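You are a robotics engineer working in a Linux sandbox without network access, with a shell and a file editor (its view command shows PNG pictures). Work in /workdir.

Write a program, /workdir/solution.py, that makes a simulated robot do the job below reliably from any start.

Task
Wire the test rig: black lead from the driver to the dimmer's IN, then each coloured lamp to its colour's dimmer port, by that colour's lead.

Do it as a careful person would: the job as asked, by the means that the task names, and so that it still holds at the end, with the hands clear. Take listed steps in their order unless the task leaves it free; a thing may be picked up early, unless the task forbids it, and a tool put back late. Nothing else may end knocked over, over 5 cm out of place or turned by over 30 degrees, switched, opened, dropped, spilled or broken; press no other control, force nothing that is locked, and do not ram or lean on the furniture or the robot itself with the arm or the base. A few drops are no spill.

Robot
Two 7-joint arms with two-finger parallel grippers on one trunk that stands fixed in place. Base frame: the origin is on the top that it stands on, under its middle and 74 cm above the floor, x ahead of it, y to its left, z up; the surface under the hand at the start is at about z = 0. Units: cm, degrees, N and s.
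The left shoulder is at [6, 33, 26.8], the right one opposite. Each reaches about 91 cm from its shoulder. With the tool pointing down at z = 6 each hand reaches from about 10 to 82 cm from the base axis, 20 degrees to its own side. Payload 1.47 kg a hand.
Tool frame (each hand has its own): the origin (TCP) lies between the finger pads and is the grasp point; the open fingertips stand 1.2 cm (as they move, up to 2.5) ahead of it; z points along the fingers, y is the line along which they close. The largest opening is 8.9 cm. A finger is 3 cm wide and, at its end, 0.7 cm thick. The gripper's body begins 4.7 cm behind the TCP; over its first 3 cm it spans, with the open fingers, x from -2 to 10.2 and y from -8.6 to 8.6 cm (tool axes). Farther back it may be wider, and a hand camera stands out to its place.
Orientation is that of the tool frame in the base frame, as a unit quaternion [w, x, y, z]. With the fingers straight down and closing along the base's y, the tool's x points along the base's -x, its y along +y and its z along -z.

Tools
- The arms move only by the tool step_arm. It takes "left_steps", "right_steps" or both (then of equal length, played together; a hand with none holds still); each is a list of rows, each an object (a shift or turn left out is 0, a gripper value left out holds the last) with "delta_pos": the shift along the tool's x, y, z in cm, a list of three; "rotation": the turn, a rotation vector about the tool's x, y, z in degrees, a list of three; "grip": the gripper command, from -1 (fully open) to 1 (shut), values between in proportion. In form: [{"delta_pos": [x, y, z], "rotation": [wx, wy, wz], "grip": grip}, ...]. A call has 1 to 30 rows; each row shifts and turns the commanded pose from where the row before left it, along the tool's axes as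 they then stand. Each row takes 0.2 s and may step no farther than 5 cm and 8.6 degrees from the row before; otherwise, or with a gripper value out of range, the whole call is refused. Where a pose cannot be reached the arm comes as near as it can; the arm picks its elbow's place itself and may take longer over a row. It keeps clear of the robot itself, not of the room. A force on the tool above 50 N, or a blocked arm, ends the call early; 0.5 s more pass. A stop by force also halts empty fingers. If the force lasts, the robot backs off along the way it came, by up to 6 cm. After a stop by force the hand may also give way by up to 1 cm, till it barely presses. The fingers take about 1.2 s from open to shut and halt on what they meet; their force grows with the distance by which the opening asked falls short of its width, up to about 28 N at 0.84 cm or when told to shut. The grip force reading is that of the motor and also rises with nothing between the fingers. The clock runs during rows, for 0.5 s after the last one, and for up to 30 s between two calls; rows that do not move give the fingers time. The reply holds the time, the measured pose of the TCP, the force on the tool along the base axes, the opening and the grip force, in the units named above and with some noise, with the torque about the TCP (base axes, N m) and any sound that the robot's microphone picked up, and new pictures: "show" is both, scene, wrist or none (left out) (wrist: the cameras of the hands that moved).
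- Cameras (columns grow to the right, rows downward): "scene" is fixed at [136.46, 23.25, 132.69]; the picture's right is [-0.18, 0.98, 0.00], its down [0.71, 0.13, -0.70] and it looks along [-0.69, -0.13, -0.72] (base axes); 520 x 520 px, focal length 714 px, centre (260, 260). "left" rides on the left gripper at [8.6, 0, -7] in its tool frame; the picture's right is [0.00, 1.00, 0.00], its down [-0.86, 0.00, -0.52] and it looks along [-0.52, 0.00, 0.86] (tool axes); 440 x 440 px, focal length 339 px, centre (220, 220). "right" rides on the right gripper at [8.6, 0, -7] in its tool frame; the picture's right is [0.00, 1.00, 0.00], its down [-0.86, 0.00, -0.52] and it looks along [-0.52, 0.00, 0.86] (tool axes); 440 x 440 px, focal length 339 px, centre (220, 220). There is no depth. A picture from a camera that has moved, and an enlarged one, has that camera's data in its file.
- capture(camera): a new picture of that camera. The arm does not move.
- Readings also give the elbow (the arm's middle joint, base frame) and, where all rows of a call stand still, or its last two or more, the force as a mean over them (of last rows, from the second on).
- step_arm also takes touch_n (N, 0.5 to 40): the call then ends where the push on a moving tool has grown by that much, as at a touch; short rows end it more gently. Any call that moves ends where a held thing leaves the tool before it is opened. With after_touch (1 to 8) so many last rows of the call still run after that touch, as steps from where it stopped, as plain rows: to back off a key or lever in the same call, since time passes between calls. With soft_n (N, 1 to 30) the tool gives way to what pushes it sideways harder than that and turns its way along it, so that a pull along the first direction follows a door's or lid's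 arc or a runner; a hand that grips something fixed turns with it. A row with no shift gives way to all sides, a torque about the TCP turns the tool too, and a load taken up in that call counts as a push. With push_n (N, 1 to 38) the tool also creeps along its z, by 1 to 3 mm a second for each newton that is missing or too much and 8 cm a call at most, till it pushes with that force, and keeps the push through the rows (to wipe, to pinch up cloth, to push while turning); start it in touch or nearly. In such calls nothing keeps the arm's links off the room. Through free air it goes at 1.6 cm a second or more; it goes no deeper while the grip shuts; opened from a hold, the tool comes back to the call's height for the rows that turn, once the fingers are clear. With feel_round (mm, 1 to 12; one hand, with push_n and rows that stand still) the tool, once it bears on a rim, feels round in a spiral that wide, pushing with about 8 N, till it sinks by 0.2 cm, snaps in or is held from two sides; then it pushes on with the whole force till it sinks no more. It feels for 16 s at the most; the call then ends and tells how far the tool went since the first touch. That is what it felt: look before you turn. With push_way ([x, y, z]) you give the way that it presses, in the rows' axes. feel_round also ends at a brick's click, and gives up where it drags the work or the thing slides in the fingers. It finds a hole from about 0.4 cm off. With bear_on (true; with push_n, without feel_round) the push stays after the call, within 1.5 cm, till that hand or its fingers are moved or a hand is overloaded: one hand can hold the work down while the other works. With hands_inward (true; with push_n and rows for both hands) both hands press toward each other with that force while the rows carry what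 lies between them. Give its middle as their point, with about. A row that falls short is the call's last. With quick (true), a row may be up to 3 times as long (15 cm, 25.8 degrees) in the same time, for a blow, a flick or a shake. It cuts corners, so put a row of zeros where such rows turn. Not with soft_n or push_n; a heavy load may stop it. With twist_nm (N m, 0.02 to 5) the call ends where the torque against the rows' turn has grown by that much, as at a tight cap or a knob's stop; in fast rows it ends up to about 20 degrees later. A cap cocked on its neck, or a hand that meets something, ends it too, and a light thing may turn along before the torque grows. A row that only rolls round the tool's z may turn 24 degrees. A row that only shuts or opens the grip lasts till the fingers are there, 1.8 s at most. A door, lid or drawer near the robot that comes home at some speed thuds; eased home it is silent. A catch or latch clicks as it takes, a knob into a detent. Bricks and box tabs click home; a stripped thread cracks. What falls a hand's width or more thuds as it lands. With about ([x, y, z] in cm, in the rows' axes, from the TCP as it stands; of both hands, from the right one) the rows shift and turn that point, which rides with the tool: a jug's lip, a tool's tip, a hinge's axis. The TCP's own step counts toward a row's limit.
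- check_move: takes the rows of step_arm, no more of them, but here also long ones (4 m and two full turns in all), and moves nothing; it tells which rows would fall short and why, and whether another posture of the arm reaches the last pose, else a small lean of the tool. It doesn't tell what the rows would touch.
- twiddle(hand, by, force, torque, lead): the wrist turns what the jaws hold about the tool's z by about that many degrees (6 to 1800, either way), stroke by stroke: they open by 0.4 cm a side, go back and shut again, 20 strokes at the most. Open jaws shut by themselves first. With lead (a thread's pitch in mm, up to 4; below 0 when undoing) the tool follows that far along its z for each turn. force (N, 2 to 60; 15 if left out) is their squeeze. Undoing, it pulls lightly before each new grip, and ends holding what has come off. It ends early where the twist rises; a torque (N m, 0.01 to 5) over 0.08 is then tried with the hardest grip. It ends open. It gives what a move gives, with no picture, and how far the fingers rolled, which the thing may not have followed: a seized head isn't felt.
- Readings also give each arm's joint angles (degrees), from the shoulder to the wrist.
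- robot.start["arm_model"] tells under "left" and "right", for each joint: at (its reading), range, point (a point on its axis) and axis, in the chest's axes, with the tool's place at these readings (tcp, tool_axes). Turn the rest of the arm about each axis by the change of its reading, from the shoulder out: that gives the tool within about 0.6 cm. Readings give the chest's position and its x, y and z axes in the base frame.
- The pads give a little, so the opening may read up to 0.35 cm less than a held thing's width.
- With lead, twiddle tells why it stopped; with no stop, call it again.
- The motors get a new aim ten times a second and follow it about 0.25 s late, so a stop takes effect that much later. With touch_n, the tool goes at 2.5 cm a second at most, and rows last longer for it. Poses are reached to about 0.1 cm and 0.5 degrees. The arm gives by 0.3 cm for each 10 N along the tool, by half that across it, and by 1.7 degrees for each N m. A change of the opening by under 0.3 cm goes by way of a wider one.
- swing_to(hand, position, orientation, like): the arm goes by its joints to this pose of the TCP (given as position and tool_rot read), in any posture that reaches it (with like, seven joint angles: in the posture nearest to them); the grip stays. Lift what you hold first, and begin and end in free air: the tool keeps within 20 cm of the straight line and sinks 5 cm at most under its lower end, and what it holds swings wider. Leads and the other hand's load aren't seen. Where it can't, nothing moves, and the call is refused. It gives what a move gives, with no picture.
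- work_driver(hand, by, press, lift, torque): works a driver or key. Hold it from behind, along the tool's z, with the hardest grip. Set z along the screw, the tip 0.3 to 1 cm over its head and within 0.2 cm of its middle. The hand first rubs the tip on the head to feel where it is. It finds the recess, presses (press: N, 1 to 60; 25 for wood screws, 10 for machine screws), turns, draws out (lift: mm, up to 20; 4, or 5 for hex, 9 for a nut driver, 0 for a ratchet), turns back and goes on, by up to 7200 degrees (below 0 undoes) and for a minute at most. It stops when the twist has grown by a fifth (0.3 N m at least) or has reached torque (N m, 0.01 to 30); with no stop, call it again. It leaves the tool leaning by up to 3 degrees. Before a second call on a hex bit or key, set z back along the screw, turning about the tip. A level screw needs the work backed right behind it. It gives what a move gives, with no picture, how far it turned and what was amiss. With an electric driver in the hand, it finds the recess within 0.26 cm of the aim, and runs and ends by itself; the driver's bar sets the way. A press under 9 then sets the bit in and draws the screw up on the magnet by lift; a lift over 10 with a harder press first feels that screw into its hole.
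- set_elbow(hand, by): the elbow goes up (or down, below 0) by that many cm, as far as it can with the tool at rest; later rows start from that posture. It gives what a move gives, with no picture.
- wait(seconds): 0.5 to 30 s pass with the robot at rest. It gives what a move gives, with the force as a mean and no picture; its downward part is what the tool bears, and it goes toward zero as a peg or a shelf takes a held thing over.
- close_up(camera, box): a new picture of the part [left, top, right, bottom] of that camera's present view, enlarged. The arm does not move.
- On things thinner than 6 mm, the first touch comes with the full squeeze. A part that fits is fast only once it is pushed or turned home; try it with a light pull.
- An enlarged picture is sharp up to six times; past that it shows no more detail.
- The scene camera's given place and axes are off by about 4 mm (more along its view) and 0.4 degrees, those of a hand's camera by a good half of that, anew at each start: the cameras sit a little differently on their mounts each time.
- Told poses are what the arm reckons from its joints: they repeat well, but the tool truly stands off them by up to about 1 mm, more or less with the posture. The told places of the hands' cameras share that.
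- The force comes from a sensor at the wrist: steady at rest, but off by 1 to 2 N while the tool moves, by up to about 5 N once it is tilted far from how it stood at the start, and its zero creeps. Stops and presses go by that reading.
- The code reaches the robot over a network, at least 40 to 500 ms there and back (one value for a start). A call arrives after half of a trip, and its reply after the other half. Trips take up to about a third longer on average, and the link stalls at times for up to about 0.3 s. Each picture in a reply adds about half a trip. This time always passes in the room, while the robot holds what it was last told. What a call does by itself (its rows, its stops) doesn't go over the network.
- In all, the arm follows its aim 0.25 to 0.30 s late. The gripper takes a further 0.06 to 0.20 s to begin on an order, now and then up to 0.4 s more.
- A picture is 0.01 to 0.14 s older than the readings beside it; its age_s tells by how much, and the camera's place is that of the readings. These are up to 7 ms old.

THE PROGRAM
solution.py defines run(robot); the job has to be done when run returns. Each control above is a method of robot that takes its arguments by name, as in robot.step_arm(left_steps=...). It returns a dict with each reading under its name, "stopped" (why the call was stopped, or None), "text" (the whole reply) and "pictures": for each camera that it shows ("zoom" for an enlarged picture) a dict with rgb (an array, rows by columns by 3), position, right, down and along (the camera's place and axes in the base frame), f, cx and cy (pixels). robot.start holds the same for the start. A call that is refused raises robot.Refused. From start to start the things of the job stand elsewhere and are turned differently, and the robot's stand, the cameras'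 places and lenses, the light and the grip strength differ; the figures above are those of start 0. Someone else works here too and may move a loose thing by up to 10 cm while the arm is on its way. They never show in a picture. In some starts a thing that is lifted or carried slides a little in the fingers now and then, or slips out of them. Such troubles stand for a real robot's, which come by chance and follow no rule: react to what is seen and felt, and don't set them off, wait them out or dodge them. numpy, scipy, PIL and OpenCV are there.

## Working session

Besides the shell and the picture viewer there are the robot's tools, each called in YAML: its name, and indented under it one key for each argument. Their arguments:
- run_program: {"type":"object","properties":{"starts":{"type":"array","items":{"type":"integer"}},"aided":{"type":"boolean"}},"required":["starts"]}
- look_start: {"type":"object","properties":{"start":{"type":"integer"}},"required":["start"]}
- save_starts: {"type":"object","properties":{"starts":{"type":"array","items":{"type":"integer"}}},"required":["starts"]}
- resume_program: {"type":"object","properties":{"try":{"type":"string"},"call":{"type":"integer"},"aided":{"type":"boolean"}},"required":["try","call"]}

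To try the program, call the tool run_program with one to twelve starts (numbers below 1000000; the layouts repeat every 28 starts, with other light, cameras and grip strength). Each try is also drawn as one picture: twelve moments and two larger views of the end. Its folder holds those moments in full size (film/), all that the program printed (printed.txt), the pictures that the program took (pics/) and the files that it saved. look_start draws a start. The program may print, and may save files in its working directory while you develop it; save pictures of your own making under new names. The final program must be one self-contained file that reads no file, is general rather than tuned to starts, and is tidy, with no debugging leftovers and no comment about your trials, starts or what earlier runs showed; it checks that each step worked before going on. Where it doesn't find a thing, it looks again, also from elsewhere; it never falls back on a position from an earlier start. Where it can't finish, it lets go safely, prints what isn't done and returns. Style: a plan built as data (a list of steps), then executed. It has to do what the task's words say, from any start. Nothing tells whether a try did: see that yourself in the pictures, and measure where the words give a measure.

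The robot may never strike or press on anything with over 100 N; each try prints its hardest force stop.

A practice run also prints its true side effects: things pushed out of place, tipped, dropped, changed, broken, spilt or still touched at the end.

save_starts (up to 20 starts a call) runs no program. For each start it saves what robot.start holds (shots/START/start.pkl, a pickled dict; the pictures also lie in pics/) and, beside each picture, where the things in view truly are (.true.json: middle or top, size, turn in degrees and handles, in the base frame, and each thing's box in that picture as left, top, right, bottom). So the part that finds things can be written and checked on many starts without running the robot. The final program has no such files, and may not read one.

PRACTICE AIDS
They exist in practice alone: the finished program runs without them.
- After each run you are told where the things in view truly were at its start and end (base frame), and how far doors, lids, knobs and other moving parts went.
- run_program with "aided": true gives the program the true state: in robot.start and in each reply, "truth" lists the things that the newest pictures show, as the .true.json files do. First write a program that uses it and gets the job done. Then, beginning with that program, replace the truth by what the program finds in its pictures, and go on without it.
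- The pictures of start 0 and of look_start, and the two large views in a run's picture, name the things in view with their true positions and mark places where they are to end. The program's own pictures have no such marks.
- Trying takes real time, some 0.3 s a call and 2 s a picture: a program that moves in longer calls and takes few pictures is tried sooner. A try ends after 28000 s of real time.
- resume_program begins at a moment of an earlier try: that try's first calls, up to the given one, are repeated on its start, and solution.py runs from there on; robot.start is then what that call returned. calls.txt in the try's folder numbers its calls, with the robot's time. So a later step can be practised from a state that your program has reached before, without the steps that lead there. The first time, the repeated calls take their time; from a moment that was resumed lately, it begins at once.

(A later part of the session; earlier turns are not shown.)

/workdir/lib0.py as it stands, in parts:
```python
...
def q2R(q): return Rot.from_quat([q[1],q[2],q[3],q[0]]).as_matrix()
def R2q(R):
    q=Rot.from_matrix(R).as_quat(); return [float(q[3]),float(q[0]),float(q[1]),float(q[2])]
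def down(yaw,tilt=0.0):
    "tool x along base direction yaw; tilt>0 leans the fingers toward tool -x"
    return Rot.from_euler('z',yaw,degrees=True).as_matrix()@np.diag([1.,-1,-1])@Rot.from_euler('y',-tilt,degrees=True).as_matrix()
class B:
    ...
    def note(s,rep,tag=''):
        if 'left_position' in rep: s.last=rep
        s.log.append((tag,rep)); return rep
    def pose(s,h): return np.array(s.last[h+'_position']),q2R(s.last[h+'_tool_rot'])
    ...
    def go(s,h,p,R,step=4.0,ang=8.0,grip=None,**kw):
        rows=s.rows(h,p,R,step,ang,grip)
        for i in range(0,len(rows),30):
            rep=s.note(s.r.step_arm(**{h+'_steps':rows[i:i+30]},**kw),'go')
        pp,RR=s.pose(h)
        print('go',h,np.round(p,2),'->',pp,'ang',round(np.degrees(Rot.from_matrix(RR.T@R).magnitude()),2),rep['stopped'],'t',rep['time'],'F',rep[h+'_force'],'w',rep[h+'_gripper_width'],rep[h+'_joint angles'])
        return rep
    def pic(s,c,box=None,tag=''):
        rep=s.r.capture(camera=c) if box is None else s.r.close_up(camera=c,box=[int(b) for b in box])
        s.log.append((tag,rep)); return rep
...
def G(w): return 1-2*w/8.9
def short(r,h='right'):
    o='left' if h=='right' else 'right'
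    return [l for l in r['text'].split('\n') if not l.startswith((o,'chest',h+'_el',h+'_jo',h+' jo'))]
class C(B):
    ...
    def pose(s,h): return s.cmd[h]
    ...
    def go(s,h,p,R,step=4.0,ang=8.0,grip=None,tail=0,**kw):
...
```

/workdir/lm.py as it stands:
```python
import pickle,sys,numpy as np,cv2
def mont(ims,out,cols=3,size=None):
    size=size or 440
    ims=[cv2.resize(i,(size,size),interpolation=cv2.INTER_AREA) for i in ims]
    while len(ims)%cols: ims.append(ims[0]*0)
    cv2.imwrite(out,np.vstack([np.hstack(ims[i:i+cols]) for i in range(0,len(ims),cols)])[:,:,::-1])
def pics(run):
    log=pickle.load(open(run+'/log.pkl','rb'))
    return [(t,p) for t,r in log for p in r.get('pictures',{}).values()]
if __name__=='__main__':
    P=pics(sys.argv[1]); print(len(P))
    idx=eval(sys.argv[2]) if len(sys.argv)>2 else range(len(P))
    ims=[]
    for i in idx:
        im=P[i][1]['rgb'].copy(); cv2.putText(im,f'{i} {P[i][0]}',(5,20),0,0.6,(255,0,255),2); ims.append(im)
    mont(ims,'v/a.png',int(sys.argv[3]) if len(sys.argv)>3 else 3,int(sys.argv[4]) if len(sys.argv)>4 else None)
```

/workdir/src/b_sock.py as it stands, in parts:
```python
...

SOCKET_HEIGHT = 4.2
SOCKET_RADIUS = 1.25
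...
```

View /workdir/runs/008_start1/endview.png

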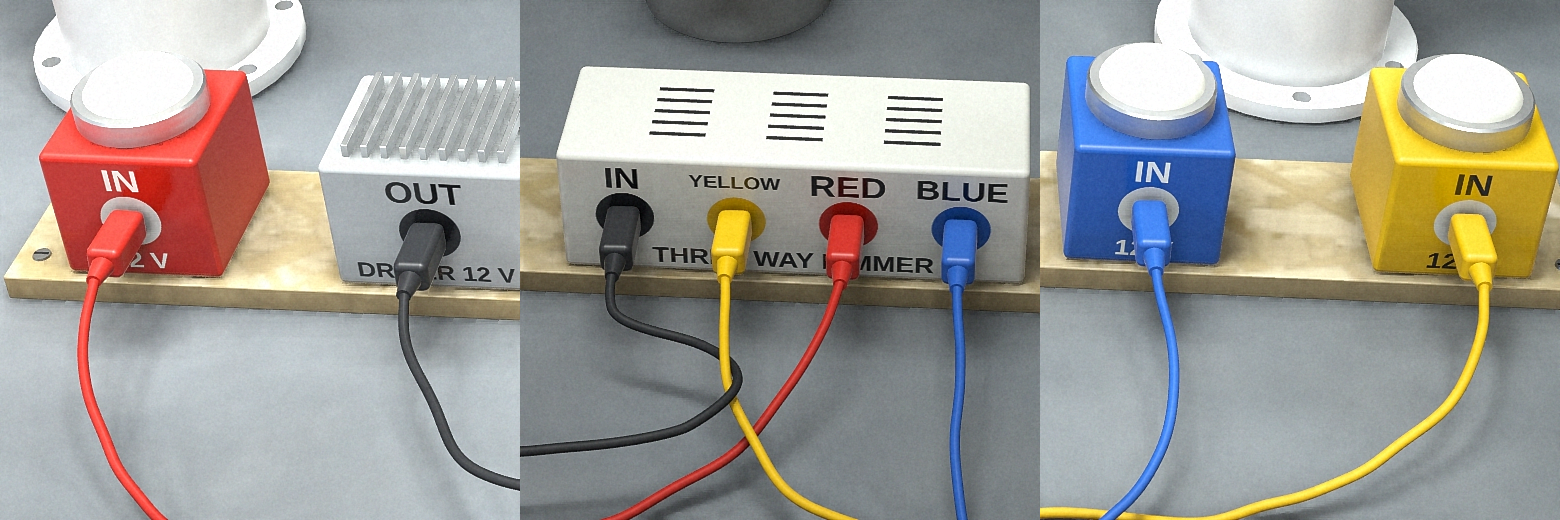

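```bash
cd /workdir; sed -i 's/SOCKET_HEIGHT = 4.2/SOCKET_HEIGHT = 4.3/' src/b_sock.py
cat > held.py <<'E'
import sys,pickle,numpy as np,cv2
from lm import mont
from lib0 import q2R
def items(runs):
  for run in runs:
    for t,r in pickle.load(open(run+'/log.pkl','rb')):
        if r['info'] and r['info'][0].startswith('held'):
            tag,h,held,tilt,(c,dev)=r['info']; st=r['state']; p=np.array(st[h+'_position']); R=q2R(st[h+'_tool_rot'])
            T=[x for x in r.get('truth',[]) if x['name']==c+' plug']
            x=min(T,key=lambda x:np.linalg.norm(x['centre']-p)) if T else None
            yield run,r,tag,h,held,tilt,c,dev,p,R,x
if __name__=='__main__':
  ims=[]
  for run,r,tag,h,held,tilt,c,dev,p,R,x in items(sys.argv[1:]):
    if tag=='held0': print(f'\n{run[-8:]} {c[:3]} {dev[:3]} [{held[0]:.2f} {held[2]:.2f}]',end=' ')
    if x: m=R.T@(x['centre']-p); print(f"({m[0]:.2f} {m[1]:.2f} {m[2]:.2f} {x['tilt']-90:+d})",end=' ')
    ims.append(r['pictures']['zoom']['rgb'])
  mont(ims[:32],'v/a.png',8,200)
E
python3 held.py runs/008_start4
cat lib0.py > solution.py; cat >> solution.py <<'E'
def run(robot):
    b=B(robot); h='left'
    t=max([t for t in robot.start['truth'] if t['name']=='yellow plug'],key=lambda t:t['centre'][1]); x,y,_=t['centre']
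    def tr():
        r=b.pic(h);print([t['centre'] for t in r['truth'] if 'yellow plug' in t['name']])
    x=max(x,26.4)
    b.note(robot.swing_to(hand=h,position=[36,y,15],orientation=R2q(down(0)),like=[0,-30,0,150,0,60,0]))
    b.go(h,[x,y,12],down(0,4),grip=G(1.0)); b.go(h,[x,y,4.3],down(0,4),step=2)
    r=b.note(robot.step_arm(left_steps=[{}]*4+[{'delta_pos':(down(0,4).T@[0.4,0,0]).tolist()}]*15,push_n=3)); print(short(r,h))
    b.go(h,b.pose(h)[0]+[0,0,6],down(0)); tr()
E
```

```text
8_start4 bla dri [-0.61 2.14] (-0.78 0.01 2.19 +0) (-0.74 0.02 2.15 +0) (-0.78 0.00 2.21 +0) 
8_start4 bla dim [-0.61 2.46] (-0.36 0.07 2.46 +0) (-0.38 -0.02 2.44 +0) (-0.34 -0.03 2.41 +0) 
8_start4 yel lam [-0.66 2.63] (-0.53 -0.13 2.82 +0) (-0.53 -0.07 2.80 +1) (-0.58 -0.16 2.79 +1) 
8_start4 yel lam [-0.66 2.16] (-0.49 0.02 2.17 +0) (-0.51 0.02 2.18 +1) (-0.49 0.01 2.17 +0) 
8_start4 yel dim [-0.58 2.43] (-0.67 -0.01 2.46 +0) (-0.66 -0.01 2.42 +0) (-0.63 0.02 2.41 +0) 
8_start4 red lam [-0.69 2.10] (-0.81 -0.02 2.12 +0) (-0.82 0.00 2.14 +0) (-0.85 0.02 2.20 +0) 
8_start4 red dim [-0.78 2.12] (-0.58 0.05 2.09 +0) (-0.56 -0.03 2.10 +0) (-0.52 -0.02 2.05 +0) 
8_start4 blu lam [-0.59 2.10] (-0.49 0.05 2.12 +0) (-0.48 0.03 2.10 +0) (-0.46 0.01 2.10 +0) 
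8_start4 blu dim [-0.51 2.10] (-0.68 0.01 2.14 +0) (-0.66 0.01 2.09 +0) (-0.66 0.03 2.12 +0) 
```

View /workdir/v/a.png

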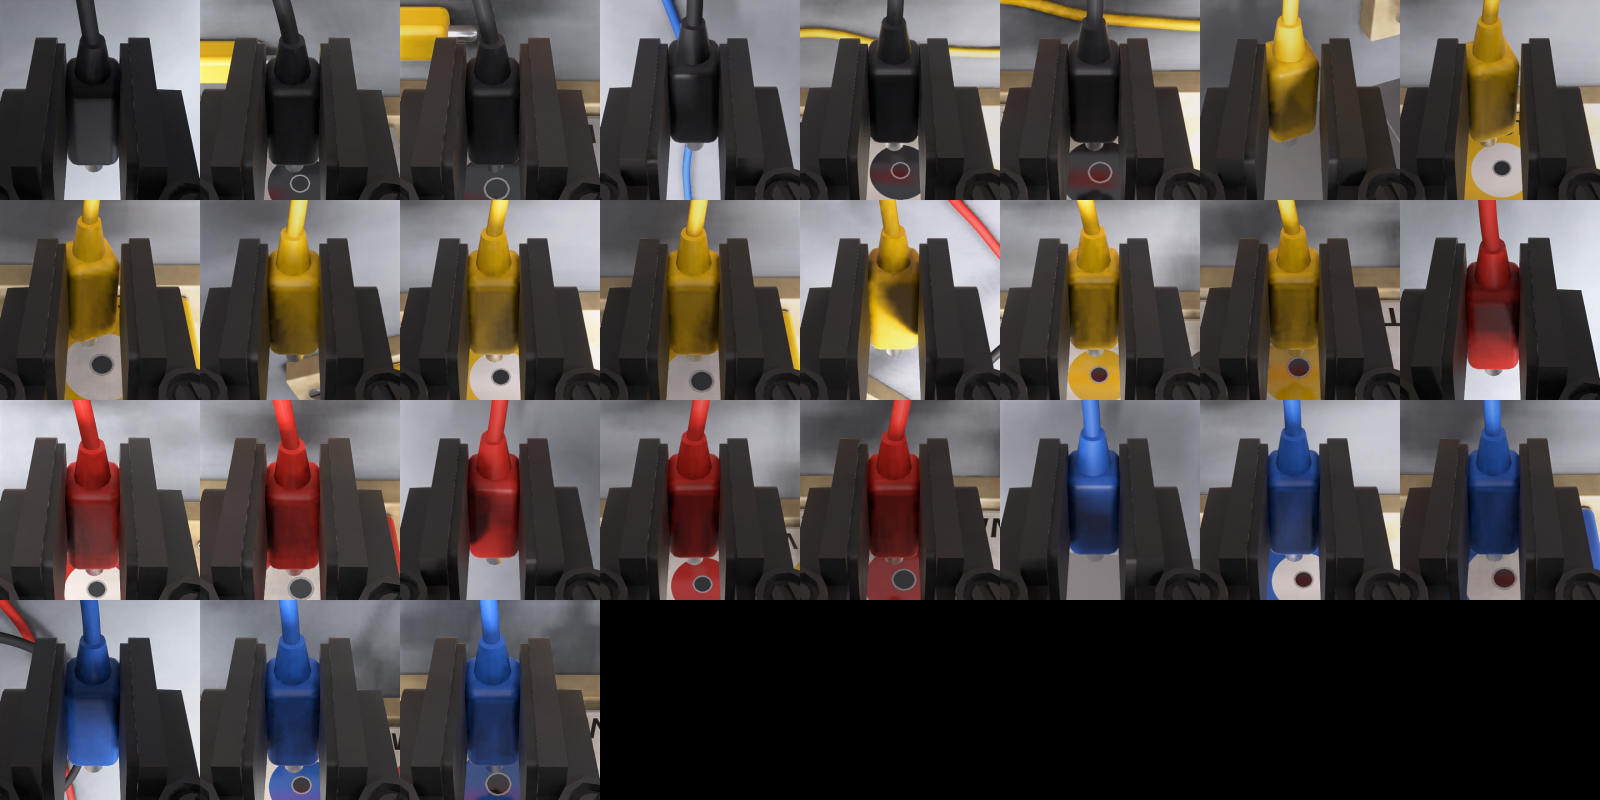

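run_program:
  starts: [4,15]
  aided: true

```text
start 4: the program ran to its end; ended at 13 s after 6 calls; force stops 0; side effects: none; picture: runs/009_start4/film.png
truly, at the start (base frame, cm): blue lead middle [43.1, 17.6, 0.2]; blue plug middle [42.8, -1.9, 0.7], turned -74.0 degrees; blue plug middle [43.5, 37.1, 0.7], turned 102.0 degrees; black lead middle [41.1, 11.0, 0.2]; black plug middle [40.9, -8.5, 0.7], turned -72.0 degrees; black plug middle [41.1, 30.5, 0.7], turned 107.0 degrees; yellow lead middle [27.2, 14.1, 0.2]; yellow plug middle [27.2, -11.9, 0.7], turned -89.0 degrees; yellow plug middle [27.0, 40.0, 0.7], turned 111.0 degrees; red lead middle [31.3, 2.6, 0.2]; red plug middle [31.5, -23.3, 0.7], turned -96.0 degrees; red plug middle [31.0, 28.6, 0.7], turned 88.0 degrees
truly, at the end (base frame, cm): blue lead middle [43.1, 17.6, 0.2]; blue plug middle [42.8, -1.9, 0.7], turned -74.0 degrees; blue plug middle [43.5, 37.1, 0.7], turned 102.0 degrees; black lead middle [41.1, 11.0, 0.2]; black plug middle [40.9, -8.5, 0.7], turned -72.0 degrees; black plug middle [41.1, 30.5, 0.7], turned 107.0 degrees; yellow lead middle [27.3, 14.1, 0.2]; yellow plug middle [27.2, -11.9, 0.7], turned -94.0 degrees; yellow plug middle [28.1, 40.0, 0.7], turned 111.0 degrees; red lead middle [31.3, 2.6, 0.2]; red plug middle [31.5, -23.3, 0.7], turned -96.0 degrees; red plug middle [31.0, 28.6, 0.7], turned 88.0 degrees
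go left [27. 40. 12.] -> [27.03 39.98 11.98] ang 0.26 None t 5.3 F [0.1, 0.2, 0.3] w 0.91 [-9.3, -41.8, -9.2, 169.6, -8.5, 56.1, -11.0]
go left [27.  40.   4.3] -> [27.02 40.03  4.26] ang 0.23 None t 6.9 F [0.0, -0.4, -0.1] w 0.91 [-9.9, -24.1, -10.4, 175.0, -10.8, 32.9, -10.0]
['time: 11.5', 'left_position: [33.03, 40.06, 3.37]', 'left_tool_rot: [-0.003, 0.999, -0.001, -0.034]', 'left_force: [0.0, -0.3, 0.1]', 'left_ft_torque: [0.05, 0.0, 0.0]', 'left_gripper_width: 0.91', 'left_finger_force: 0.1']
go left [33.03 40.06  9.37] -> [32.9  40.08  9.38] ang 0.49 None t 12.7 F [0.1, 0.0, 0.3] w 0.91 [-6.4, -25.1, -9.6, 165.4, -6.2, 39.5, -10.0]
[[27.2, -11.9, 0.7], [28.1, 40.0, 0.7]]

start 15: the program ran to its end; ended at 14 s after 6 calls; force stops 0; side effects: none; picture: runs/009_start15/film.png
truly, at the start (base frame, cm): blue lead middle [43.7, 17.7, 0.2]; blue plug middle [44.8, -1.8, 0.7], turned -70.0 degrees; blue plug middle [42.6, 37.1, 0.7], turned 106.0 degrees; black lead middle [41.3, -2.3, 0.2]; black plug middle [42.6, -21.8, 0.7], turned -68.0 degrees; black plug middle [40.0, 17.1, 0.7], turned 111.0 degrees; yellow lead middle [31.2, -5.9, 0.3]; yellow plug middle [40.7, -29.9, 0.7], turned -80.0 degrees; yellow plug middle [25.8, 19.5, 0.7], turned 107.0 degrees; red lead middle [29.0, 5.8, 0.4]; red plug middle [32.3, -19.6, 0.7], turned -121.0 degrees; red plug middle [28.1, 31.4, 0.7], turned 121.0 degrees; round joiner middle [37.8, -44.0, 1.1], turned 90.0 degrees
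truly, at the end (base frame, cm): blue lead middle [43.7, 17.7, 0.2]; blue plug middle [44.8, -1.8, 0.7], turned -70.0 degrees; blue plug middle [42.6, 37.1, 0.7], turned 106.0 degrees; black lead middle [41.3, -2.3, 0.2]; black plug middle [42.6, -21.8, 0.7], turned -68.0 degrees; black plug middle [40.0, 17.1, 0.7], turned 111.0 degrees; yellow lead middle [31.2, -5.9, 0.3]; yellow plug middle [40.7, -29.9, 0.7], turned -76.0 degrees; yellow plug middle [26.4, 19.5, 0.7], turned 99.0 degrees; red lead middle [28.9, 5.8, 0.4]; red plug middle [32.3, -19.7, 0.7], turned -121.0 degrees; red plug middle [28.1, 31.4, 0.7], turned 122.0 degrees; round joiner middle [37.8, -44.0, 1.1], turned 90.0 degrees
go left [26.4 19.5 12. ] -> [26.4 19.5 12. ] ang 0.34 None t 5.9 F [0.3, 0.0, 0.3] w 0.99 [15.8, -36.7, 17.6, 166.1, 15.6, 53.6, 20.2]
go left [26.4 19.5  4.3] -> [26.39 19.53  4.31] ang 0.42 None t 7.5 F [0.1, 0.2, 0.5] w 0.99 [15.2, -19.4, 21.3, 170.7, 16.9, 31.8, 20.5]
['time: 12.0', 'left_position: [32.35, 19.49, 3.09]', 'left_tool_rot: [-0.002, 0.999, 0.001, -0.034]', 'left_force: [-0.1, 0.2, 0.5]', 'left_ft_torque: [-0.03, -0.01, 0.01]', 'left_gripper_width: 0.99', 'left_finger_force: 0.1']
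go left [32.35 19.49  9.09] -> [32.27 19.52  9.16] ang 0.28 None t 13.4 F [-0.1, 0.2, 0.1] w 0.99 [10.0, -21.2, 19.0, 162.2, 10.6, 38.4, 19.6]
[[40.7, -29.9, 0.7], [26.4, 19.5, 0.7]]
```

```bash
cd /workdir; cat lib0.py > solution.py; cat >> solution.py <<'E'
def run(robot):
    b=B(robot); h='left'
    def tr():
        r=b.pic(h);c=max([t['centre'] for t in r['truth'] if 'yellow plug' in t['name']],key=lambda c:c[1]); print(c); return c
    import io,contextlib
    def go(*a,**k):
        with contextlib.redirect_stdout(io.StringIO()): return b.go(h,*a,**k)
    for w,extra,tilt in ((1.0,0.08,0),(0.0,0.15,0),(0.0,0.1,-5)):
        x,y,_=tr()
        go([x+0.3,y,8],down(0,tilt),grip=G(w)); go([x+0.3,y,4.3],down(0,tilt),step=2)
        r=go([x+0.3,y,3.3],down(0,tilt),step=0.12,touch_n=2); print(r['left_position'],r['left_force'])
        r=b.note(robot.step_arm(left_steps=[{'delta_pos':[0,0,extra]}])); print(r['left_position'],r['left_force'])
        for i in range(3):
            r=b.note(robot.step_arm(left_steps=[{'delta_pos':(down(0,tilt).T@[0.3,0,0]).tolist()}]*3)); print(r['left_position'],r['left_force'],end=' '); tr()
        go(b.pose(h)[0]+[0,0,6],down(0))
E
```

```text
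(no output)
```

resume_program:
  try: "runs/009_start4"
  call: 2
  aided: true

```text
start 4: the program ran to its end; ended at 42 s after 36 calls; force stops 1, the hardest at 50 N; side effects: none; picture: runs/010_start4/film.png
truly, at the start (base frame, cm): blue lead middle [43.1, 17.6, 0.2]; blue plug middle [42.8, -1.9, 0.7], turned -74.0 degrees; blue plug middle [43.5, 37.1, 0.7], turned 102.0 degrees; black lead middle [41.1, 11.0, 0.2]; black plug middle [40.9, -8.5, 0.7], turned -72.0 degrees; black plug middle [41.1, 30.5, 0.7], turned 107.0 degrees; yellow lead middle [27.2, 14.1, 0.2]; yellow plug middle [27.2, -11.9, 0.7], turned -89.0 degrees; yellow plug middle [27.0, 40.0, 0.7], turned 111.0 degrees; red lead middle [31.3, 2.6, 0.2]; red plug middle [31.5, -23.3, 0.7], turned -96.0 degrees; red plug middle [31.0, 28.6, 0.7], turned 88.0 degrees
truly, at the end (base frame, cm): blue lead middle [43.1, 17.6, 0.2]; blue plug middle [42.8, -1.9, 0.7], turned -74.0 degrees; blue plug middle [43.5, 37.1, 0.7], turned 102.0 degrees; black lead middle [41.1, 11.0, 0.2]; black plug middle [40.9, -8.5, 0.7], turned -72.0 degrees; black plug middle [41.1, 30.5, 0.7], turned 107.0 degrees; yellow lead middle [27.4, 14.0, 0.2]; yellow plug middle [27.2, -11.9, 0.7], turned -95.0 degrees; yellow plug middle [28.8, 40.0, 0.7], turned 114.0 degrees; red lead middle [31.3, 2.6, 0.2]; red plug middle [31.5, -23.3, 0.7], turned -96.0 degrees; red plug middle [31.0, 28.6, 0.7], turned 88.0 degrees
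[27.0, 40.0, 0.7]
[27.38, 40.05, 3.93] [0.1, -0.1, 0.5]
[27.38, 40.05, 3.93] [-0.9, -0.2, 3.2]
[28.23, 40.1, 3.93] [-2.0, -0.3, 4.1] [27.3, 40.1, 0.7]
[29.2, 40.09, 3.93] [-1.8, 0.0, 3.9] [27.7, 40.0, 0.7]
[30.23, 40.06, 4.1] [0.4, -0.8, 4.7] [28.3, 40.0, 1.0]
[27.8, 40.0, 0.7]
[28.21, 40.04, 3.86] [-0.2, -0.3, 0.8]
[28.21, 40.04, 3.86] [1.4, 0.0, 2.6]
[28.98, 40.03, 3.84] [-2.5, 0.7, 4.8] [28.1, 40.0, 0.7]
[29.93, 40.0, 3.81] [-3.0, -0.2, 7.2] [28.4, 40.0, 0.7]
[30.92, 40.01, 3.86] [0.2, -2.2, 4.2] [28.7, 40.0, 0.9]
[28.6, 40.0, 0.7]
[28.92, 39.96, 3.94] [-0.1, -0.7, 0.4]
[28.92, 39.98, 3.94] [-1.0, -0.4, 3.1]
[29.21, 39.96, 3.98] [0.1, -0.1, 0.1] [28.8, 40.0, 0.7]
[30.1, 39.97, 3.98] [-0.2, -0.3, 0.0] [28.8, 40.0, 0.7]
[31.01, 40.01, 4.01] [-0.1, -0.2, -0.1] [28.8, 40.0, 0.7]
```

```bash
cd /workdir && ls && wc -l src/*.py && cat build.sh && cat src/a_base.py src/b_sock.py
```

```text
build.sh
cal.py
held.py
kin.py
lib0.py
lm.py
mont.py
pics
runs
shots
solution.py
src
start0
tp.py
tri.py
ts.py
v
   79 src/a_base.py
  128 src/b_sock.py
  219 src/c_plug.py
  116 src/d_grasp.py
    0 src/e_hand.py
  420 src/f_job.py
   49 src/z_dev.py
 1011 total
#!/bin/bash
cd /workdir; cat src/[a-f]_*.py src/z_dev.py > solution.py; python3 -c "import solution"
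"""Wires the test rig: finds the sockets and the plugs with the hand cameras and plugs each lead in."""
from dataclasses import dataclass

import cv2
import numpy as np
from scipy import ndimage
from scipy.optimize import least_squares
from scipy.spatial.transform import Rotation

UP = np.array([0.0, 0.0, 1.0])


# ---------------------------------------------------------------- geometry

def unit(v):
    return v / np.linalg.norm(v, axis=-1, keepdims=True)


def wrap(angle):
    return (angle + 180.0) % 360.0 - 180.0


def heading(yaw):
    return np.array([np.cos(np.radians(yaw)), np.sin(np.radians(yaw)), 0.0])


def yaw_of(v):
    return float(np.degrees(np.arctan2(v[1], v[0])))


def turn(axis, angle):
    return Rotation.from_euler(axis, angle, degrees=True).as_matrix()


def tool_axes(yaw, tilt=0.0, roll=0.0):
    """Fingers down with the camera toward yaw; tilt leans the wrist to the camera's side, roll to the tool's +y."""
    return turn("z", yaw) @ np.diag([1.0, -1.0, -1.0]) @ turn("x", roll) @ turn("y", -tilt)


def disk(radius):
    size = 2 * int(round(radius)) + 1
    return cv2.getStructuringElement(cv2.MORPH_ELLIPSE, (size, size))


class View:
    """A picture with its camera; shift corrects the camera's told place."""

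    def __init__(self, picture, shift=0.0):
        self.rgb = np.asarray(picture["rgb"], np.float32)
        self.origin = np.asarray(picture["position"], float) + shift
        self.axes = np.array([picture["right"], picture["down"], picture["along"]], float)
        self.f = float(picture["f"])
        self.centre = np.array([picture["cx"], picture["cy"]], float) - 0.5

    def project(self, points):
        p = (np.asarray(points) - self.origin) @ self.axes.T
        return self.f * p[..., :2] / np.maximum(p[..., 2:], 1e-3) + self.centre

    def ray(self, pixels):
        p = (np.asarray(pixels, float) - self.centre) / self.f
        return unit(p @ self.axes[:2] + self.axes[2])

    def on_plane(self, pixels, point, normal):
        rays = self.ray(pixels)
        return self.origin + rays * (((point - self.origin) @ normal) / (rays @ normal))[..., None]

    def shows(self, points, margin=0.0):
        p = self.project(points)
        return ((p >= margin) & (p <= np.array(self.rgb.shape[1::-1]) - 1 - margin)).all(-1)

    def at(self, pixels, image=None):
        image = self.rgb if image is None else image
        pixels = np.asarray(pixels, np.float32)
        grid = pixels.reshape(-1, pixels.shape[-2], 2)
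        values = cv2.remap(image, grid, None, cv2.INTER_LINEAR, borderMode=cv2.BORDER_REPLICATE)
        return values.reshape(pixels.shape[:-1] + image.shape[2:])

    def sample(self, points, image=None):
        return self.at(self.project(points), image)


# ---------------------------------------------------------------- hand cameras

CAMERA = np.array([8.6, 0.0, -7.0])
CAMERA_AXES = np.array([[0.0, 1.0, 0.0], [-0.8556, 0.0, -0.5176], [-0.5176, 0.0, 0.8556]])


def camera_shift(pictures, opening):
    """How far a hand camera sits off its told place (tool axes), from the outline of its open fingers."""
    k = 4
    grey = np.max([cv2.GaussianBlur(np.float32(p["rgb"]), (0, 0), 0.7).max(2) for p in pictures], 0)
    grey = cv2.resize(grey, None, fx=k, fy=k)
    near = np.ones((8 * k + 1, 8 * k + 1), np.uint8)
    high, low = cv2.dilate(grey, near), cv2.erode(grey, near)
    dark = np.where(high - low > 45, grey < (high + low) / 2, grey < 75)
    labels, _ = ndimage.label(cv2.morphologyEx(np.uint8(dark), cv2.MORPH_OPEN, disk(2 * k)))
    view = View(pictures[0])

    def pixel(point, shift):
        p = CAMERA_AXES @ (np.array(point) - CAMERA - shift)
        return view.f * p[:2] / p[2] + view.centre

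    seen = []
    for side in (-1, 1):
        u, v = np.int32(k * pixel([0.0, side * opening / 2, -0.8], 0.0))
        if labels[v, u] == 0:
            return None
        rows, columns = np.nonzero(labels == labels[v, u])
        seen += [rows.min() / k - 0.5, (columns.max() + 1 if side < 0 else columns.min()) / k - 0.5]

    def misfit(shift):
        rear_edge = pixel([1.5, 0.0, 1.17], shift)[1]
        corners = [pixel([-1.5, side * opening / 2, 0.97], shift)[0] for side in (-1, 1)]
        return np.array([rear_edge, corners[0], rear_edge, corners[1]]) - seen

    fit = least_squares(misfit, np.zeros(3))
    return fit.x if np.abs(fit.x).max() < 0.9 and np.abs(fit.fun).max() < 2.5 else None


# ---------------------------------------------------------------- colours

HUES = {"red": 0.0, "yellow": 49.0, "blue": 217.0}


def balanced(rgb):
    """The picture without its colour cast, judged by its grey parts."""
    pixels = rgb[::4, ::4].reshape(-1, 3)
    top = pixels.max(1)
    grey = pixels[(top - pixels.min(1) < 0.25 * top) & (top > 50) & (top < 245)]
    if len(grey) < 50:
        return rgb
    return rgb / np.float32(np.median(grey / grey.mean(1, keepdims=True), 0))


def tint(rgb, colour):
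    """Saturation where the hue is that of the colour, else 0."""
    rgb = np.float32(rgb)
    hue, saturation, value = cv2.cvtColor(rgb.reshape(-1, 1, 3), cv2.COLOR_RGB2HSV).reshape(rgb.shape).T
    return (saturation * value / (value + 12) * (np.abs(wrap(hue - HUES[colour])) < 16)).T


def colour_name(rgb):
    name = max(HUES, key=lambda colour: tint(rgb, colour))
    return name if tint(rgb, name) > 0.35 else None


# ---------------------------------------------------------------- sockets

SOCKET_HEIGHT = 4.3
SOCKET_RADIUS = 1.25


def ring(normal, count):
    angles = (np.arange(count) + 0.5) * 2 * np.pi / count
    return np.outer(np.cos(angles), np.cross(UP, normal)) + np.outer(np.sin(angles), UP)


def spot_sockets(view, normal):
    """Round socket plates that face about along the normal: (score, (colour, kind), place)."""
    rgb = balanced(view.rgb)
    pixels = np.float32(np.mgrid[:rgb.shape[0], :rgb.shape[1]][::-1].transpose(1, 2, 0))
    places = view.on_plane(pixels, SOCKET_HEIGHT * UP, UP)
    spokes = ring(normal, 16)
    inner = np.array([view.sample(places + 0.7 * SOCKET_RADIUS * s, rgb) for s in spokes])
    outer = np.array([view.sample(places + 1.17 * SOCKET_RADIUS * s, rgb) for s in spokes])
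    plate, face = inner.mean(0), np.median(outer, 0)
    way = unit(face - plate + 1e-3)
    contrast = np.sort(((outer - inner) * way).sum(-1), 0)[:8].mean(0)
    score = contrast / (np.linalg.norm(inner.std(0), axis=-1) + 20)
    rays = view.ray(pixels)
    score[(rays @ normal > -0.3) | (rays[..., 2] > -0.2)] = 0
    found = []
    for v, u in np.argwhere((score == ndimage.maximum_filter(score, 11)) & (score > 1.4)):
        plate_colour, face_colour = colour_name(plate[v, u]), colour_name(face[v, u])
        if rgb[v, u].max() > 0.75 * max(plate[v, u].max(), face[v, u].max()):
            continue
        if face_colour:
            name = (face_colour, "lamp")
        elif plate[v, u].max() < 0.55 * face[v, u].max():
            name = ("black", None)
        elif plate_colour:
            name = (plate_colour, "dimmer")
        else:
            continue
        found.append((float(score[v, u]), name, places[v, u]))
    return found


def plate_rim(view, place, normal):
    """Pixels on the rim of the socket plate that lies near the place, or None."""
    spokes = ring(normal, 48)
    basis = np.array([np.cross(UP, normal), UP])
    radius = SOCKET_RADIUS
    for reach in (0.55, 0.3, 0.18):
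        radii = radius + np.linspace(-reach, reach, 61)
        points = place + spokes[:, None] * radii[:, None]
        if not view.shows(points).all():
            return None
        values = view.sample(points)
        way = unit(np.median(values[:, -12:], (0, 1)) - np.median(values[:, :12], (0, 1)) + 1e-3)
        slope = ndimage.gaussian_filter1d(values @ way, 0.04 / (radii[1] - radii[0]), axis=1, order=1, mode="nearest")
        rim = radii[slope.argmax(1), None] * spokes
        fit = least_squares(lambda c: np.linalg.norm(rim - c[:2] @ basis, axis=1) - c[2], [0, 0, radius],
                            loss="cauchy", f_scale=0.03)
        pixels = view.project(place + rim)[np.abs(fit.fun) < 0.06]
        place, radius = place + fit.x[:2] @ basis, fit.x[2]
    return pixels if len(pixels) >= 32 and abs(radius - SOCKET_RADIUS) < 0.15 else None
```

```bash
cd /workdir && cat src/c_plug.py src/d_grasp.py
```

```text
# ---------------------------------------------------------------- plugs and leads on the table

COLOURS = ("black", *HUES)
PLUG_WIDTH = 1.4
PLUG_HALF = 1.5     # from the middle of the body to either of its ends
PIN_TIP = 2.5       # from the middle of the body to the tip of the pin


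def box_corners(xs, ys, zs):
    return np.array([[x, y, z] for x in xs for y in ys for z in zs], float)


def plug_parts():
    """Convex parts of a plug, as points in its own frame (x toward the pin): body and strain relief."""
    half = np.array([PLUG_HALF, PLUG_WIDTH / 2, PLUG_WIDTH / 2])
    signs = box_corners((-1, 1), (-1, 1), (-1, 1))
    rounding = unit(box_corners((0, 1), (0, 1), (0, 1))[1:])
    body = (signs[:, None] * (half - 0.22 + 0.22 * rounding)).reshape(-1, 3)
    circle = ring(np.array([1.0, 0.0, 0.0]), 12)
    relief = np.vstack([0.45 * circle - [PLUG_HALF, 0, 0], 0.29 * circle - [PLUG_HALF + 1.0, 0, 0]])
    return body, relief


PLUG_PARTS = plug_parts()


def silhouette(shape, parts):
    """The union of the convex hulls of the given pixel sets, from 0 to 1."""
    image = np.zeros(shape, np.uint8)
    for pixels in parts:
        hull = cv2.convexHull(np.int32(np.round(np.clip(pixels, -2e4, 2e4) * 16)))
        cv2.fillConvexPoly(image, hull, 1, cv2.LINE_8, 4)
    return image


def climb(score, start, steps, rounds=4):
    """Pattern search for the nearest maximum: (parameters, score)."""
    best, steps = np.array(start, float), np.diag(np.array(steps, float))
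    top = score(best)
    for _ in range(rounds):
        for _ in range(12):
            trials = np.vstack([best + steps, best - steps])
            scores = [score(trial) for trial in trials]
            if max(scores) <= top:
                break
            best, top = trials[np.argmax(scores)], max(scores)
        steps = steps / 2
    return best, top


@dataclass
class Plug:
    colour: str
    middle: np.ndarray
    yaw: float      # the way the pin points
    score: float


@dataclass
class Rig:
    sockets: dict
    normal: np.ndarray

    def __post_init__(self):
        self.origin = np.mean(list(self.sockets.values()), 0) * [1, 1, 0]
        self.axes = np.array([self.normal, np.cross(UP, self.normal), UP])
        along = self.local(np.array(list(self.sockets.values())))[:, 1]
        self.ends = (along.min() - 5.5, along.max() + 5.5)

    def local(self, points):
        """Distance in front of the socket faces, place along the rig, and height."""
        return (points - self.origin) @ self.axes.T

    def world(self, points):
        return np.asarray(points, float) @ self.axes + self.origin

    def blocks(self):
        """Corners of the board and of the row of devices on it."""
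        return [self.world(box_corners((-7.0, front), self.ends, (0.0, top))) for front, top in ((0.65, 1.3), (0.1, 9.0))]


class TopView:
    """What a picture shows of the table in front of the rig, as seen from above."""

    CELL = 0.1

    def __init__(self, view, rig, filled):
        self.view, self.rig = view, rig
        width = view.rgb.shape[1] - 1
        last_row = view.centre[1] + 0.08 * view.f
        corners = view.on_plane([[0, 0], [width, 0], [0, last_row], [width, last_row]], PLUG_WIDTH / 2 * UP, UP)
        self.corner = corners.min(0)
        rows, columns = np.int32((corners.max(0) - self.corner)[:2] / self.CELL)
        self.points = self.place(np.mgrid[:rows, :columns][::-1].transpose(1, 2, 0))
        pixels = view.project(self.points)
        self.rgb = view.at(pixels, balanced(view.rgb))
        self.seen = view.shows(self.points) & (pixels[..., 1] < last_row) & ~self.hidden(filled)
        self.masks = self.segment()

    def place(self, cells):
        cells = np.asarray(cells, float)
        return self.corner + self.CELL * np.stack([cells[..., 1], cells[..., 0], 0 * cells[..., 0]], -1)

    def cell(self, points):
        """Column and row at which points appear, whatever their height."""
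        rays = np.asarray(points) - self.view.origin
        flat = self.view.origin + rays * (self.corner[2] - self.view.origin[2]) / np.minimum(rays[..., 2:], -1.0)
        return (flat - self.corner)[..., 1::-1] / self.CELL

    def hidden(self, filled):
        """Where the rig, and the plugs that sit in it, are seen in place of the table."""
        stub = box_corners((0.0, 3.6), (-0.9, 0.9), (-0.9, 0.9)) @ self.rig.axes
        blocks = self.rig.blocks() + [self.rig.sockets[name] + stub for name in filled]
        return silhouette(self.points.shape[:2], [self.cell(block) for block in blocks]) > 0

    def segment(self):
        """For each colour, how surely (0 to 1) a cell shows its lead."""
        rgb = cv2.GaussianBlur(self.rgb, (0, 0), 0.6)
        value = rgb.max(2)
        saturation = (value - rgb.min(2)) / (value + 12)
        grey = self.seen & (saturation < 0.18)
        grey = cv2.morphologyEx(np.uint8(grey & (value > 0.62 * np.median(value[grey]))), cv2.MORPH_OPEN, disk(2))
        labels, _ = ndimage.label(grey)
        broad = np.isin(labels, labels[cv2.distanceTransform(grey, cv2.DIST_L2, 3) > 1.5 / self.CELL])
        local = self.rig.local(self.points)
        by_rig = (local[..., 0] < 8) & (local[..., 1] > self.rig.ends[0]) & (local[..., 1] < self.rig.ends[1])
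        self.table = silhouette(grey.shape, [np.argwhere(broad | by_rig)[:, ::-1]] if broad.any() else []) > 0
        valid = self.seen & (cv2.dilate(np.uint8(self.table), disk(2)) > 0)
        masks = {colour: np.clip((tint(rgb, colour) - 0.17) / 0.26, 0, 1) * valid for colour in HUES}
        plain = self.seen & self.table & (saturation < 0.25)
        nearest = ndimage.distance_transform_edt(grey == 0, return_distances=False, return_indices=True)
        ground = cv2.medianBlur(np.uint8(np.clip(np.where(plain, value, value[tuple(nearest)]), 1, 255)), 55)
        darkness = np.float32((1 - value / ground) * valid * (1 - np.max(list(masks.values()), 0)))
        glossy = cv2.morphologyEx(darkness, cv2.MORPH_CLOSE, disk(7))
        masks["black"] = np.clip(((darkness + glossy) / 2 - 0.08) / 0.3, 0, 1) * np.clip((0.4 - saturation) / 0.1, 0, 1)
        return {colour: np.float32(mask) for colour, mask in masks.items()}

    def evidence(self, colour):
        """From 1 where a cell shows the colour's lead to -1 on bare table; near 0 where it may be hidden."""
        others = np.max([self.masks[c] for c in COLOURS if c != colour], 0)
        own = self.masks[colour]
        return np.float32(np.where(self.seen, own - (1 - own) * (1 - 0.7 * others), -0.3))

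    def plugs(self, colour):
        """The colour's plugs that lie on the table, the surest first."""
        evidence = self.evidence(colour)
        thick = cv2.GaussianBlur(evidence, (0, 0), 0.5 / self.CELL)
        peaks = np.argwhere((thick == ndimage.maximum_filter(thick, 15)) & (thick > -0.05))
        around = box_corners((-1.3, 1.3), (-1.3, 1.3), (0,))
        peaks = [p for p in peaks if self.view.shows(self.points[tuple(p)] + around).all()]
        peaks = sorted(peaks, key=lambda p: -thick[tuple(p)])[:8]
        found = []
        for plug in sorted((self.fit(colour, evidence, p[::-1]) for p in peaks), key=lambda plug: -plug.score):
            if plug.score > 0.48 and all(np.linalg.norm(plug.middle - other.middle) > 1.4 for other in found):
                found.append(plug)
        return found

    def fit(self, colour, evidence, cell):
        """The plug whose outline best matches the patch round the cell."""
        size, zoom = 90, 2
        patch = cv2.getRectSubPix(cv2.copyMakeBorder(evidence, 1, 1, 1, 1, cv2.BORDER_CONSTANT, value=-0.3),
                                  (size, size), (cell[0] + 1.0, cell[1] + 1.0))
        patch = cv2.resize(patch, None, fx=zoom, fy=zoom)

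        def draw(pose, parts):
            middle, axes = np.array([*pose[:2], PLUG_WIDTH / 2]), turn("z", pose[2])
            return silhouette(patch.shape, [(self.cell(p @ axes.T + middle) - cell + size / 2) * zoom - 0.5 for p in parts])

        stub = box_corners((-3.2, -2.5), (-0.15, 0.15), (-0.1, 0.1))

        def cover(pose):
            return cv2.mean(patch, draw(pose, (*PLUG_PARTS, stub)))[0]

        starts = sorted(([*self.place(cell)[:2], yaw] for yaw in range(0, 360, 15)), key=cover)
        starts = starts[-2:] + [starts[-1] + np.array([0, 0, 180])]
        pose, inside = max((climb(cover, start, (0.3, 0.3, 6)) for start in starts), key=lambda result: result[1])
        shape = draw(pose, PLUG_PARTS)
        halo = cv2.dilate(shape, disk(6 * zoom)) - cv2.dilate(shape, disk(2 * zoom))
        neck = cv2.mean(patch, draw(pose, [stub]))[0]
        score = (inside - cv2.mean(patch, halo)[0]) / 2 + 0.25 * min(neck, 0)
        return Plug(colour, np.array([*pose[:2], PLUG_WIDTH / 2]), wrap(pose[2]), score)

    def value(self, image, points, outside=0.0):
        cells = self.cell(points)
        return ndimage.map_coordinates(np.float32(image), [cells[..., 1], cells[..., 0]], order=1, cval=outside)

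    def clutter(self):
        """Cells under any lead or other thing, and cells under something thicker than a lead."""
        masks = [np.uint8(mask > (0.8 if colour == "black" else 0.5)) for colour, mask in self.masks.items()]
        masks = [cv2.morphologyEx(mask, cv2.MORPH_OPEN, disk(1)) for mask in masks]
        return np.max(masks, 0), np.max([cv2.morphologyEx(mask, cv2.MORPH_OPEN, disk(5)) for mask in masks], 0)

    def outline(self, plug):
        parts = [self.cell(part @ turn("z", plug.yaw).T + plug.middle) for part in PLUG_PARTS]
        return silhouette(self.seen.shape, parts)

    def covered(self, plug):
        """Whether another lead lies over the plug's body."""
        spots = box_corners(np.linspace(-1.3, 1.3, 27), np.linspace(-0.45, 0.45, 10), (0.5,))
        spots = spots @ turn("z", plug.yaw).T + plug.middle
        others = np.max([self.masks[c] for c in COLOURS if c != plug.colour], 0)
        return (self.value(others, spots) > 0.7).mean() > 0.04

    def trace(self, plug, step=0.5):
        """Points along the lead from the plug's tail on, as far as it can be followed."""
        own = cv2.GaussianBlur(self.masks[plug.colour], (0, 0), 1.5)
        yaw = plug.yaw + 180
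        path, gap = [plug.middle + (PLUG_HALF + 1.0) * heading(yaw)], 0
        bends = np.arange(-24, 25, 4)
        while gap < 6 and len(path) < 60:
            ahead = np.array([path[-1] + np.outer([0.5, 1.0, 1.5], heading(yaw + bend)) for bend in bends])
            support = self.value(own, ahead)
            best = np.argmax(support @ [0.5, 0.3, 0.2] - 0.002 * np.abs(bends))
            yaw += bends[best]
            path.append(path[-1] + step * heading(yaw))
            gap = gap + 1 if support[best, 0] < 0.35 else 0
        return np.array(path[:len(path) - gap])


# ---------------------------------------------------------------- grasps

FULL_OPENING = 8.9
FINGER_REACH = 2.48     # fingertips ahead of the TCP when they are nearly shut
OVERHANG = 0.65         # the plug's middle is held this far ahead of the fingers' middle
WORK_TILT = 5.0


@dataclass
class Pose:
    position: np.ndarray
    yaw: float
    tilt: float = 0.0
    roll: float = 0.0

    @property
    def axes(self):
        return tool_axes(self.yaw, self.tilt, self.roll)

    def moved(self, shift):
        return Pose(self.position + shift, self.yaw, self.tilt, self.roll)


@dataclass
class Grasp:
    pose: Pose
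    opening: float
    cost: float


def gripper_points(opening):
    """Points on the outside of the fingers, their linkage and the camera, in the tool frame."""
    behind_tip = np.arange(0.0, 8.1, 0.5)
    outer = opening / 2 + np.interp(behind_tip, (0, 1.3, 1.5, 3.5, 4.0, 5.5, 6.7), (0.7, 0.7, 1.3, 1.5, 1.9, 3.35, 5.1))
    fingers = [[x * (1.0 if back < 4 else 1.3), share * y, FINGER_REACH - back]
               for back, y in zip(behind_tip, outer) for x in (-1.5, 0, 1.5) for share in np.linspace(-1, 1, 7)]
    return np.vstack([fingers, box_corners(np.linspace(2, 10.2, 8), (-2.5, 0, 2.5), (-4.7, -6.5))])


def hits_rig(rig, filled, pose, opening):
    """Whether the gripper, at the pose or on its way down to it, meets the rig or a plug that sits in it."""
    points = gripper_points(opening)
    points = np.vstack([points - [0, 0, back] for back in (0, 1, 2, 3, 4)]) @ pose.axes.T + pose.position
    out, along, height = rig.local(points).T
    body = (out < 0.65) & (height < 1.35) | (out < 0.25) & (height < 7.5) | (out < 0.0) & (height < 9.6)
    hit = body & (along > rig.ends[0] - 0.5) & (along < rig.ends[1] + 0.5)
    for name in filled:
        socket = rig.local(rig.sockets[name])
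        hit |= (out < 4.8) & (np.abs(along - socket[1]) < 1.3) & (np.abs(height - socket[2]) < 1.3)
    return hit.any()


def resting_pose(spot, yaw, tilt, roll, opening, clearance):
    """The pose with the fingertips' middle over the spot and their lowest corner at the clearance."""
    axes = tool_axes(yaw, tilt, roll)
    corners = box_corners((-1.5, 1.5), (-opening / 2 - 0.7, opening / 2 + 0.7), (0,)) @ axes.T
    height = clearance - corners[:, 2].min()
    tips = spot + axes[:, 2] * (height - spot[2]) / axes[2, 2]
    return Pose(tips - FINGER_REACH * axes[:, 2], yaw, tilt, roll)


def under_fingers(top, image, spot, yaw, inner, opening):
    """The area (cm2) of the image that lies where the fingers come down and close."""
    across = np.arange(inner, opening / 2 + 0.85, 0.1)
    cells = box_corners(np.arange(-1.6, 1.65, 0.1), np.r_[across, -across], (0,))
    return top.value(image, cells @ turn("z", yaw).T + spot).sum() * 0.01


def plug_grasps(top, plug, filled):
    """Ways to take the plug by its body, camera on the lead's side, the best first."""
    if top.covered(plug):
        return []
    apart = 1 - cv2.dilate(top.outline(plug), disk(2))
    thin, thick = (image * apart for image in top.clutter())
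    yaw = plug.yaw + 180
    grasps = []
    for opening, aside in ((2.9, 0.0), (2.3, 0.0), (2.3, 0.22), (2.3, -0.22), (4.2, 0.0)):
        spot = plug.middle + OVERHANG * heading(yaw) + aside * heading(yaw + 90)
        if under_fingers(top, thick, spot, yaw, 0.6, opening) > 0.08:
            continue
        leads = under_fingers(top, thin, spot, yaw, 0.6, opening)
        for tilt in (WORK_TILT, 16.0, -14.0):
            for roll in (0, 7, -7, 14, -14, 20, -20, 26, -26):
                pose = resting_pose(spot, yaw, tilt, roll, opening, 0.15)
                if leads > 0.15:
                    high = resting_pose(spot, yaw, tilt, 0, opening, 0.48)
                    pose = pose.moved(max(0.0, high.position[2] - pose.position[2]) * UP)
                if not hits_rig(top.rig, filled, pose, opening):
                    cost = abs(roll) / 7 + abs(tilt - WORK_TILT) / 3 + abs(opening - 2.9) + 2 * abs(aside)
                    grasps.append(Grasp(pose, opening, cost + (1.5 + leads if leads > 0.15 else 0)))
    return sorted(grasps, key=lambda grasp: grasp.cost)


def lead_grasps(top, plug, filled):
    """Ways to take the lead behind the plug, the best first."""
    path = top.trace(plug)
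    own = np.zeros(top.seen.shape, np.uint8)
    cv2.polylines(own, [np.int32(np.round(top.cell(path)))], False, 1, 7)
    thin, thick = top.clutter()
    others = np.max([top.masks[c] > 0.5 for c in HUES if c != plug.colour], 0)
    thin = np.maximum(thin * (1 - own), others)
    grasps = []
    for i in range(3, len(path) - 3):
        yaw = yaw_of(path[i + 3] - path[i - 3])
        bare = top.value(top.masks[plug.colour], np.linspace(path[i - 3:i + 3], path[i - 2:i + 4], 4)) > 0.4
        for opening in (1.8, 1.2):
            crowd = sum(weight * under_fingers(top, image, path[i], yaw, 0.05, opening)
                        for weight, image in ((1, thin), (5, thick)))
            for flip in (0, 180):
                pose = resting_pose(path[i], yaw + flip, 0.0, 0.0, opening, 0.03)
                if not hits_rig(top.rig, filled, pose, opening):
                    cost = 0.25 * i + 12 * crowd + 15 * (1 - bare.mean()) + 2 * (1.8 - opening) + flip / 180
                    grasps.append(Grasp(pose, opening, cost))
    return sorted(grasps, key=lambda grasp: grasp.cost)
```

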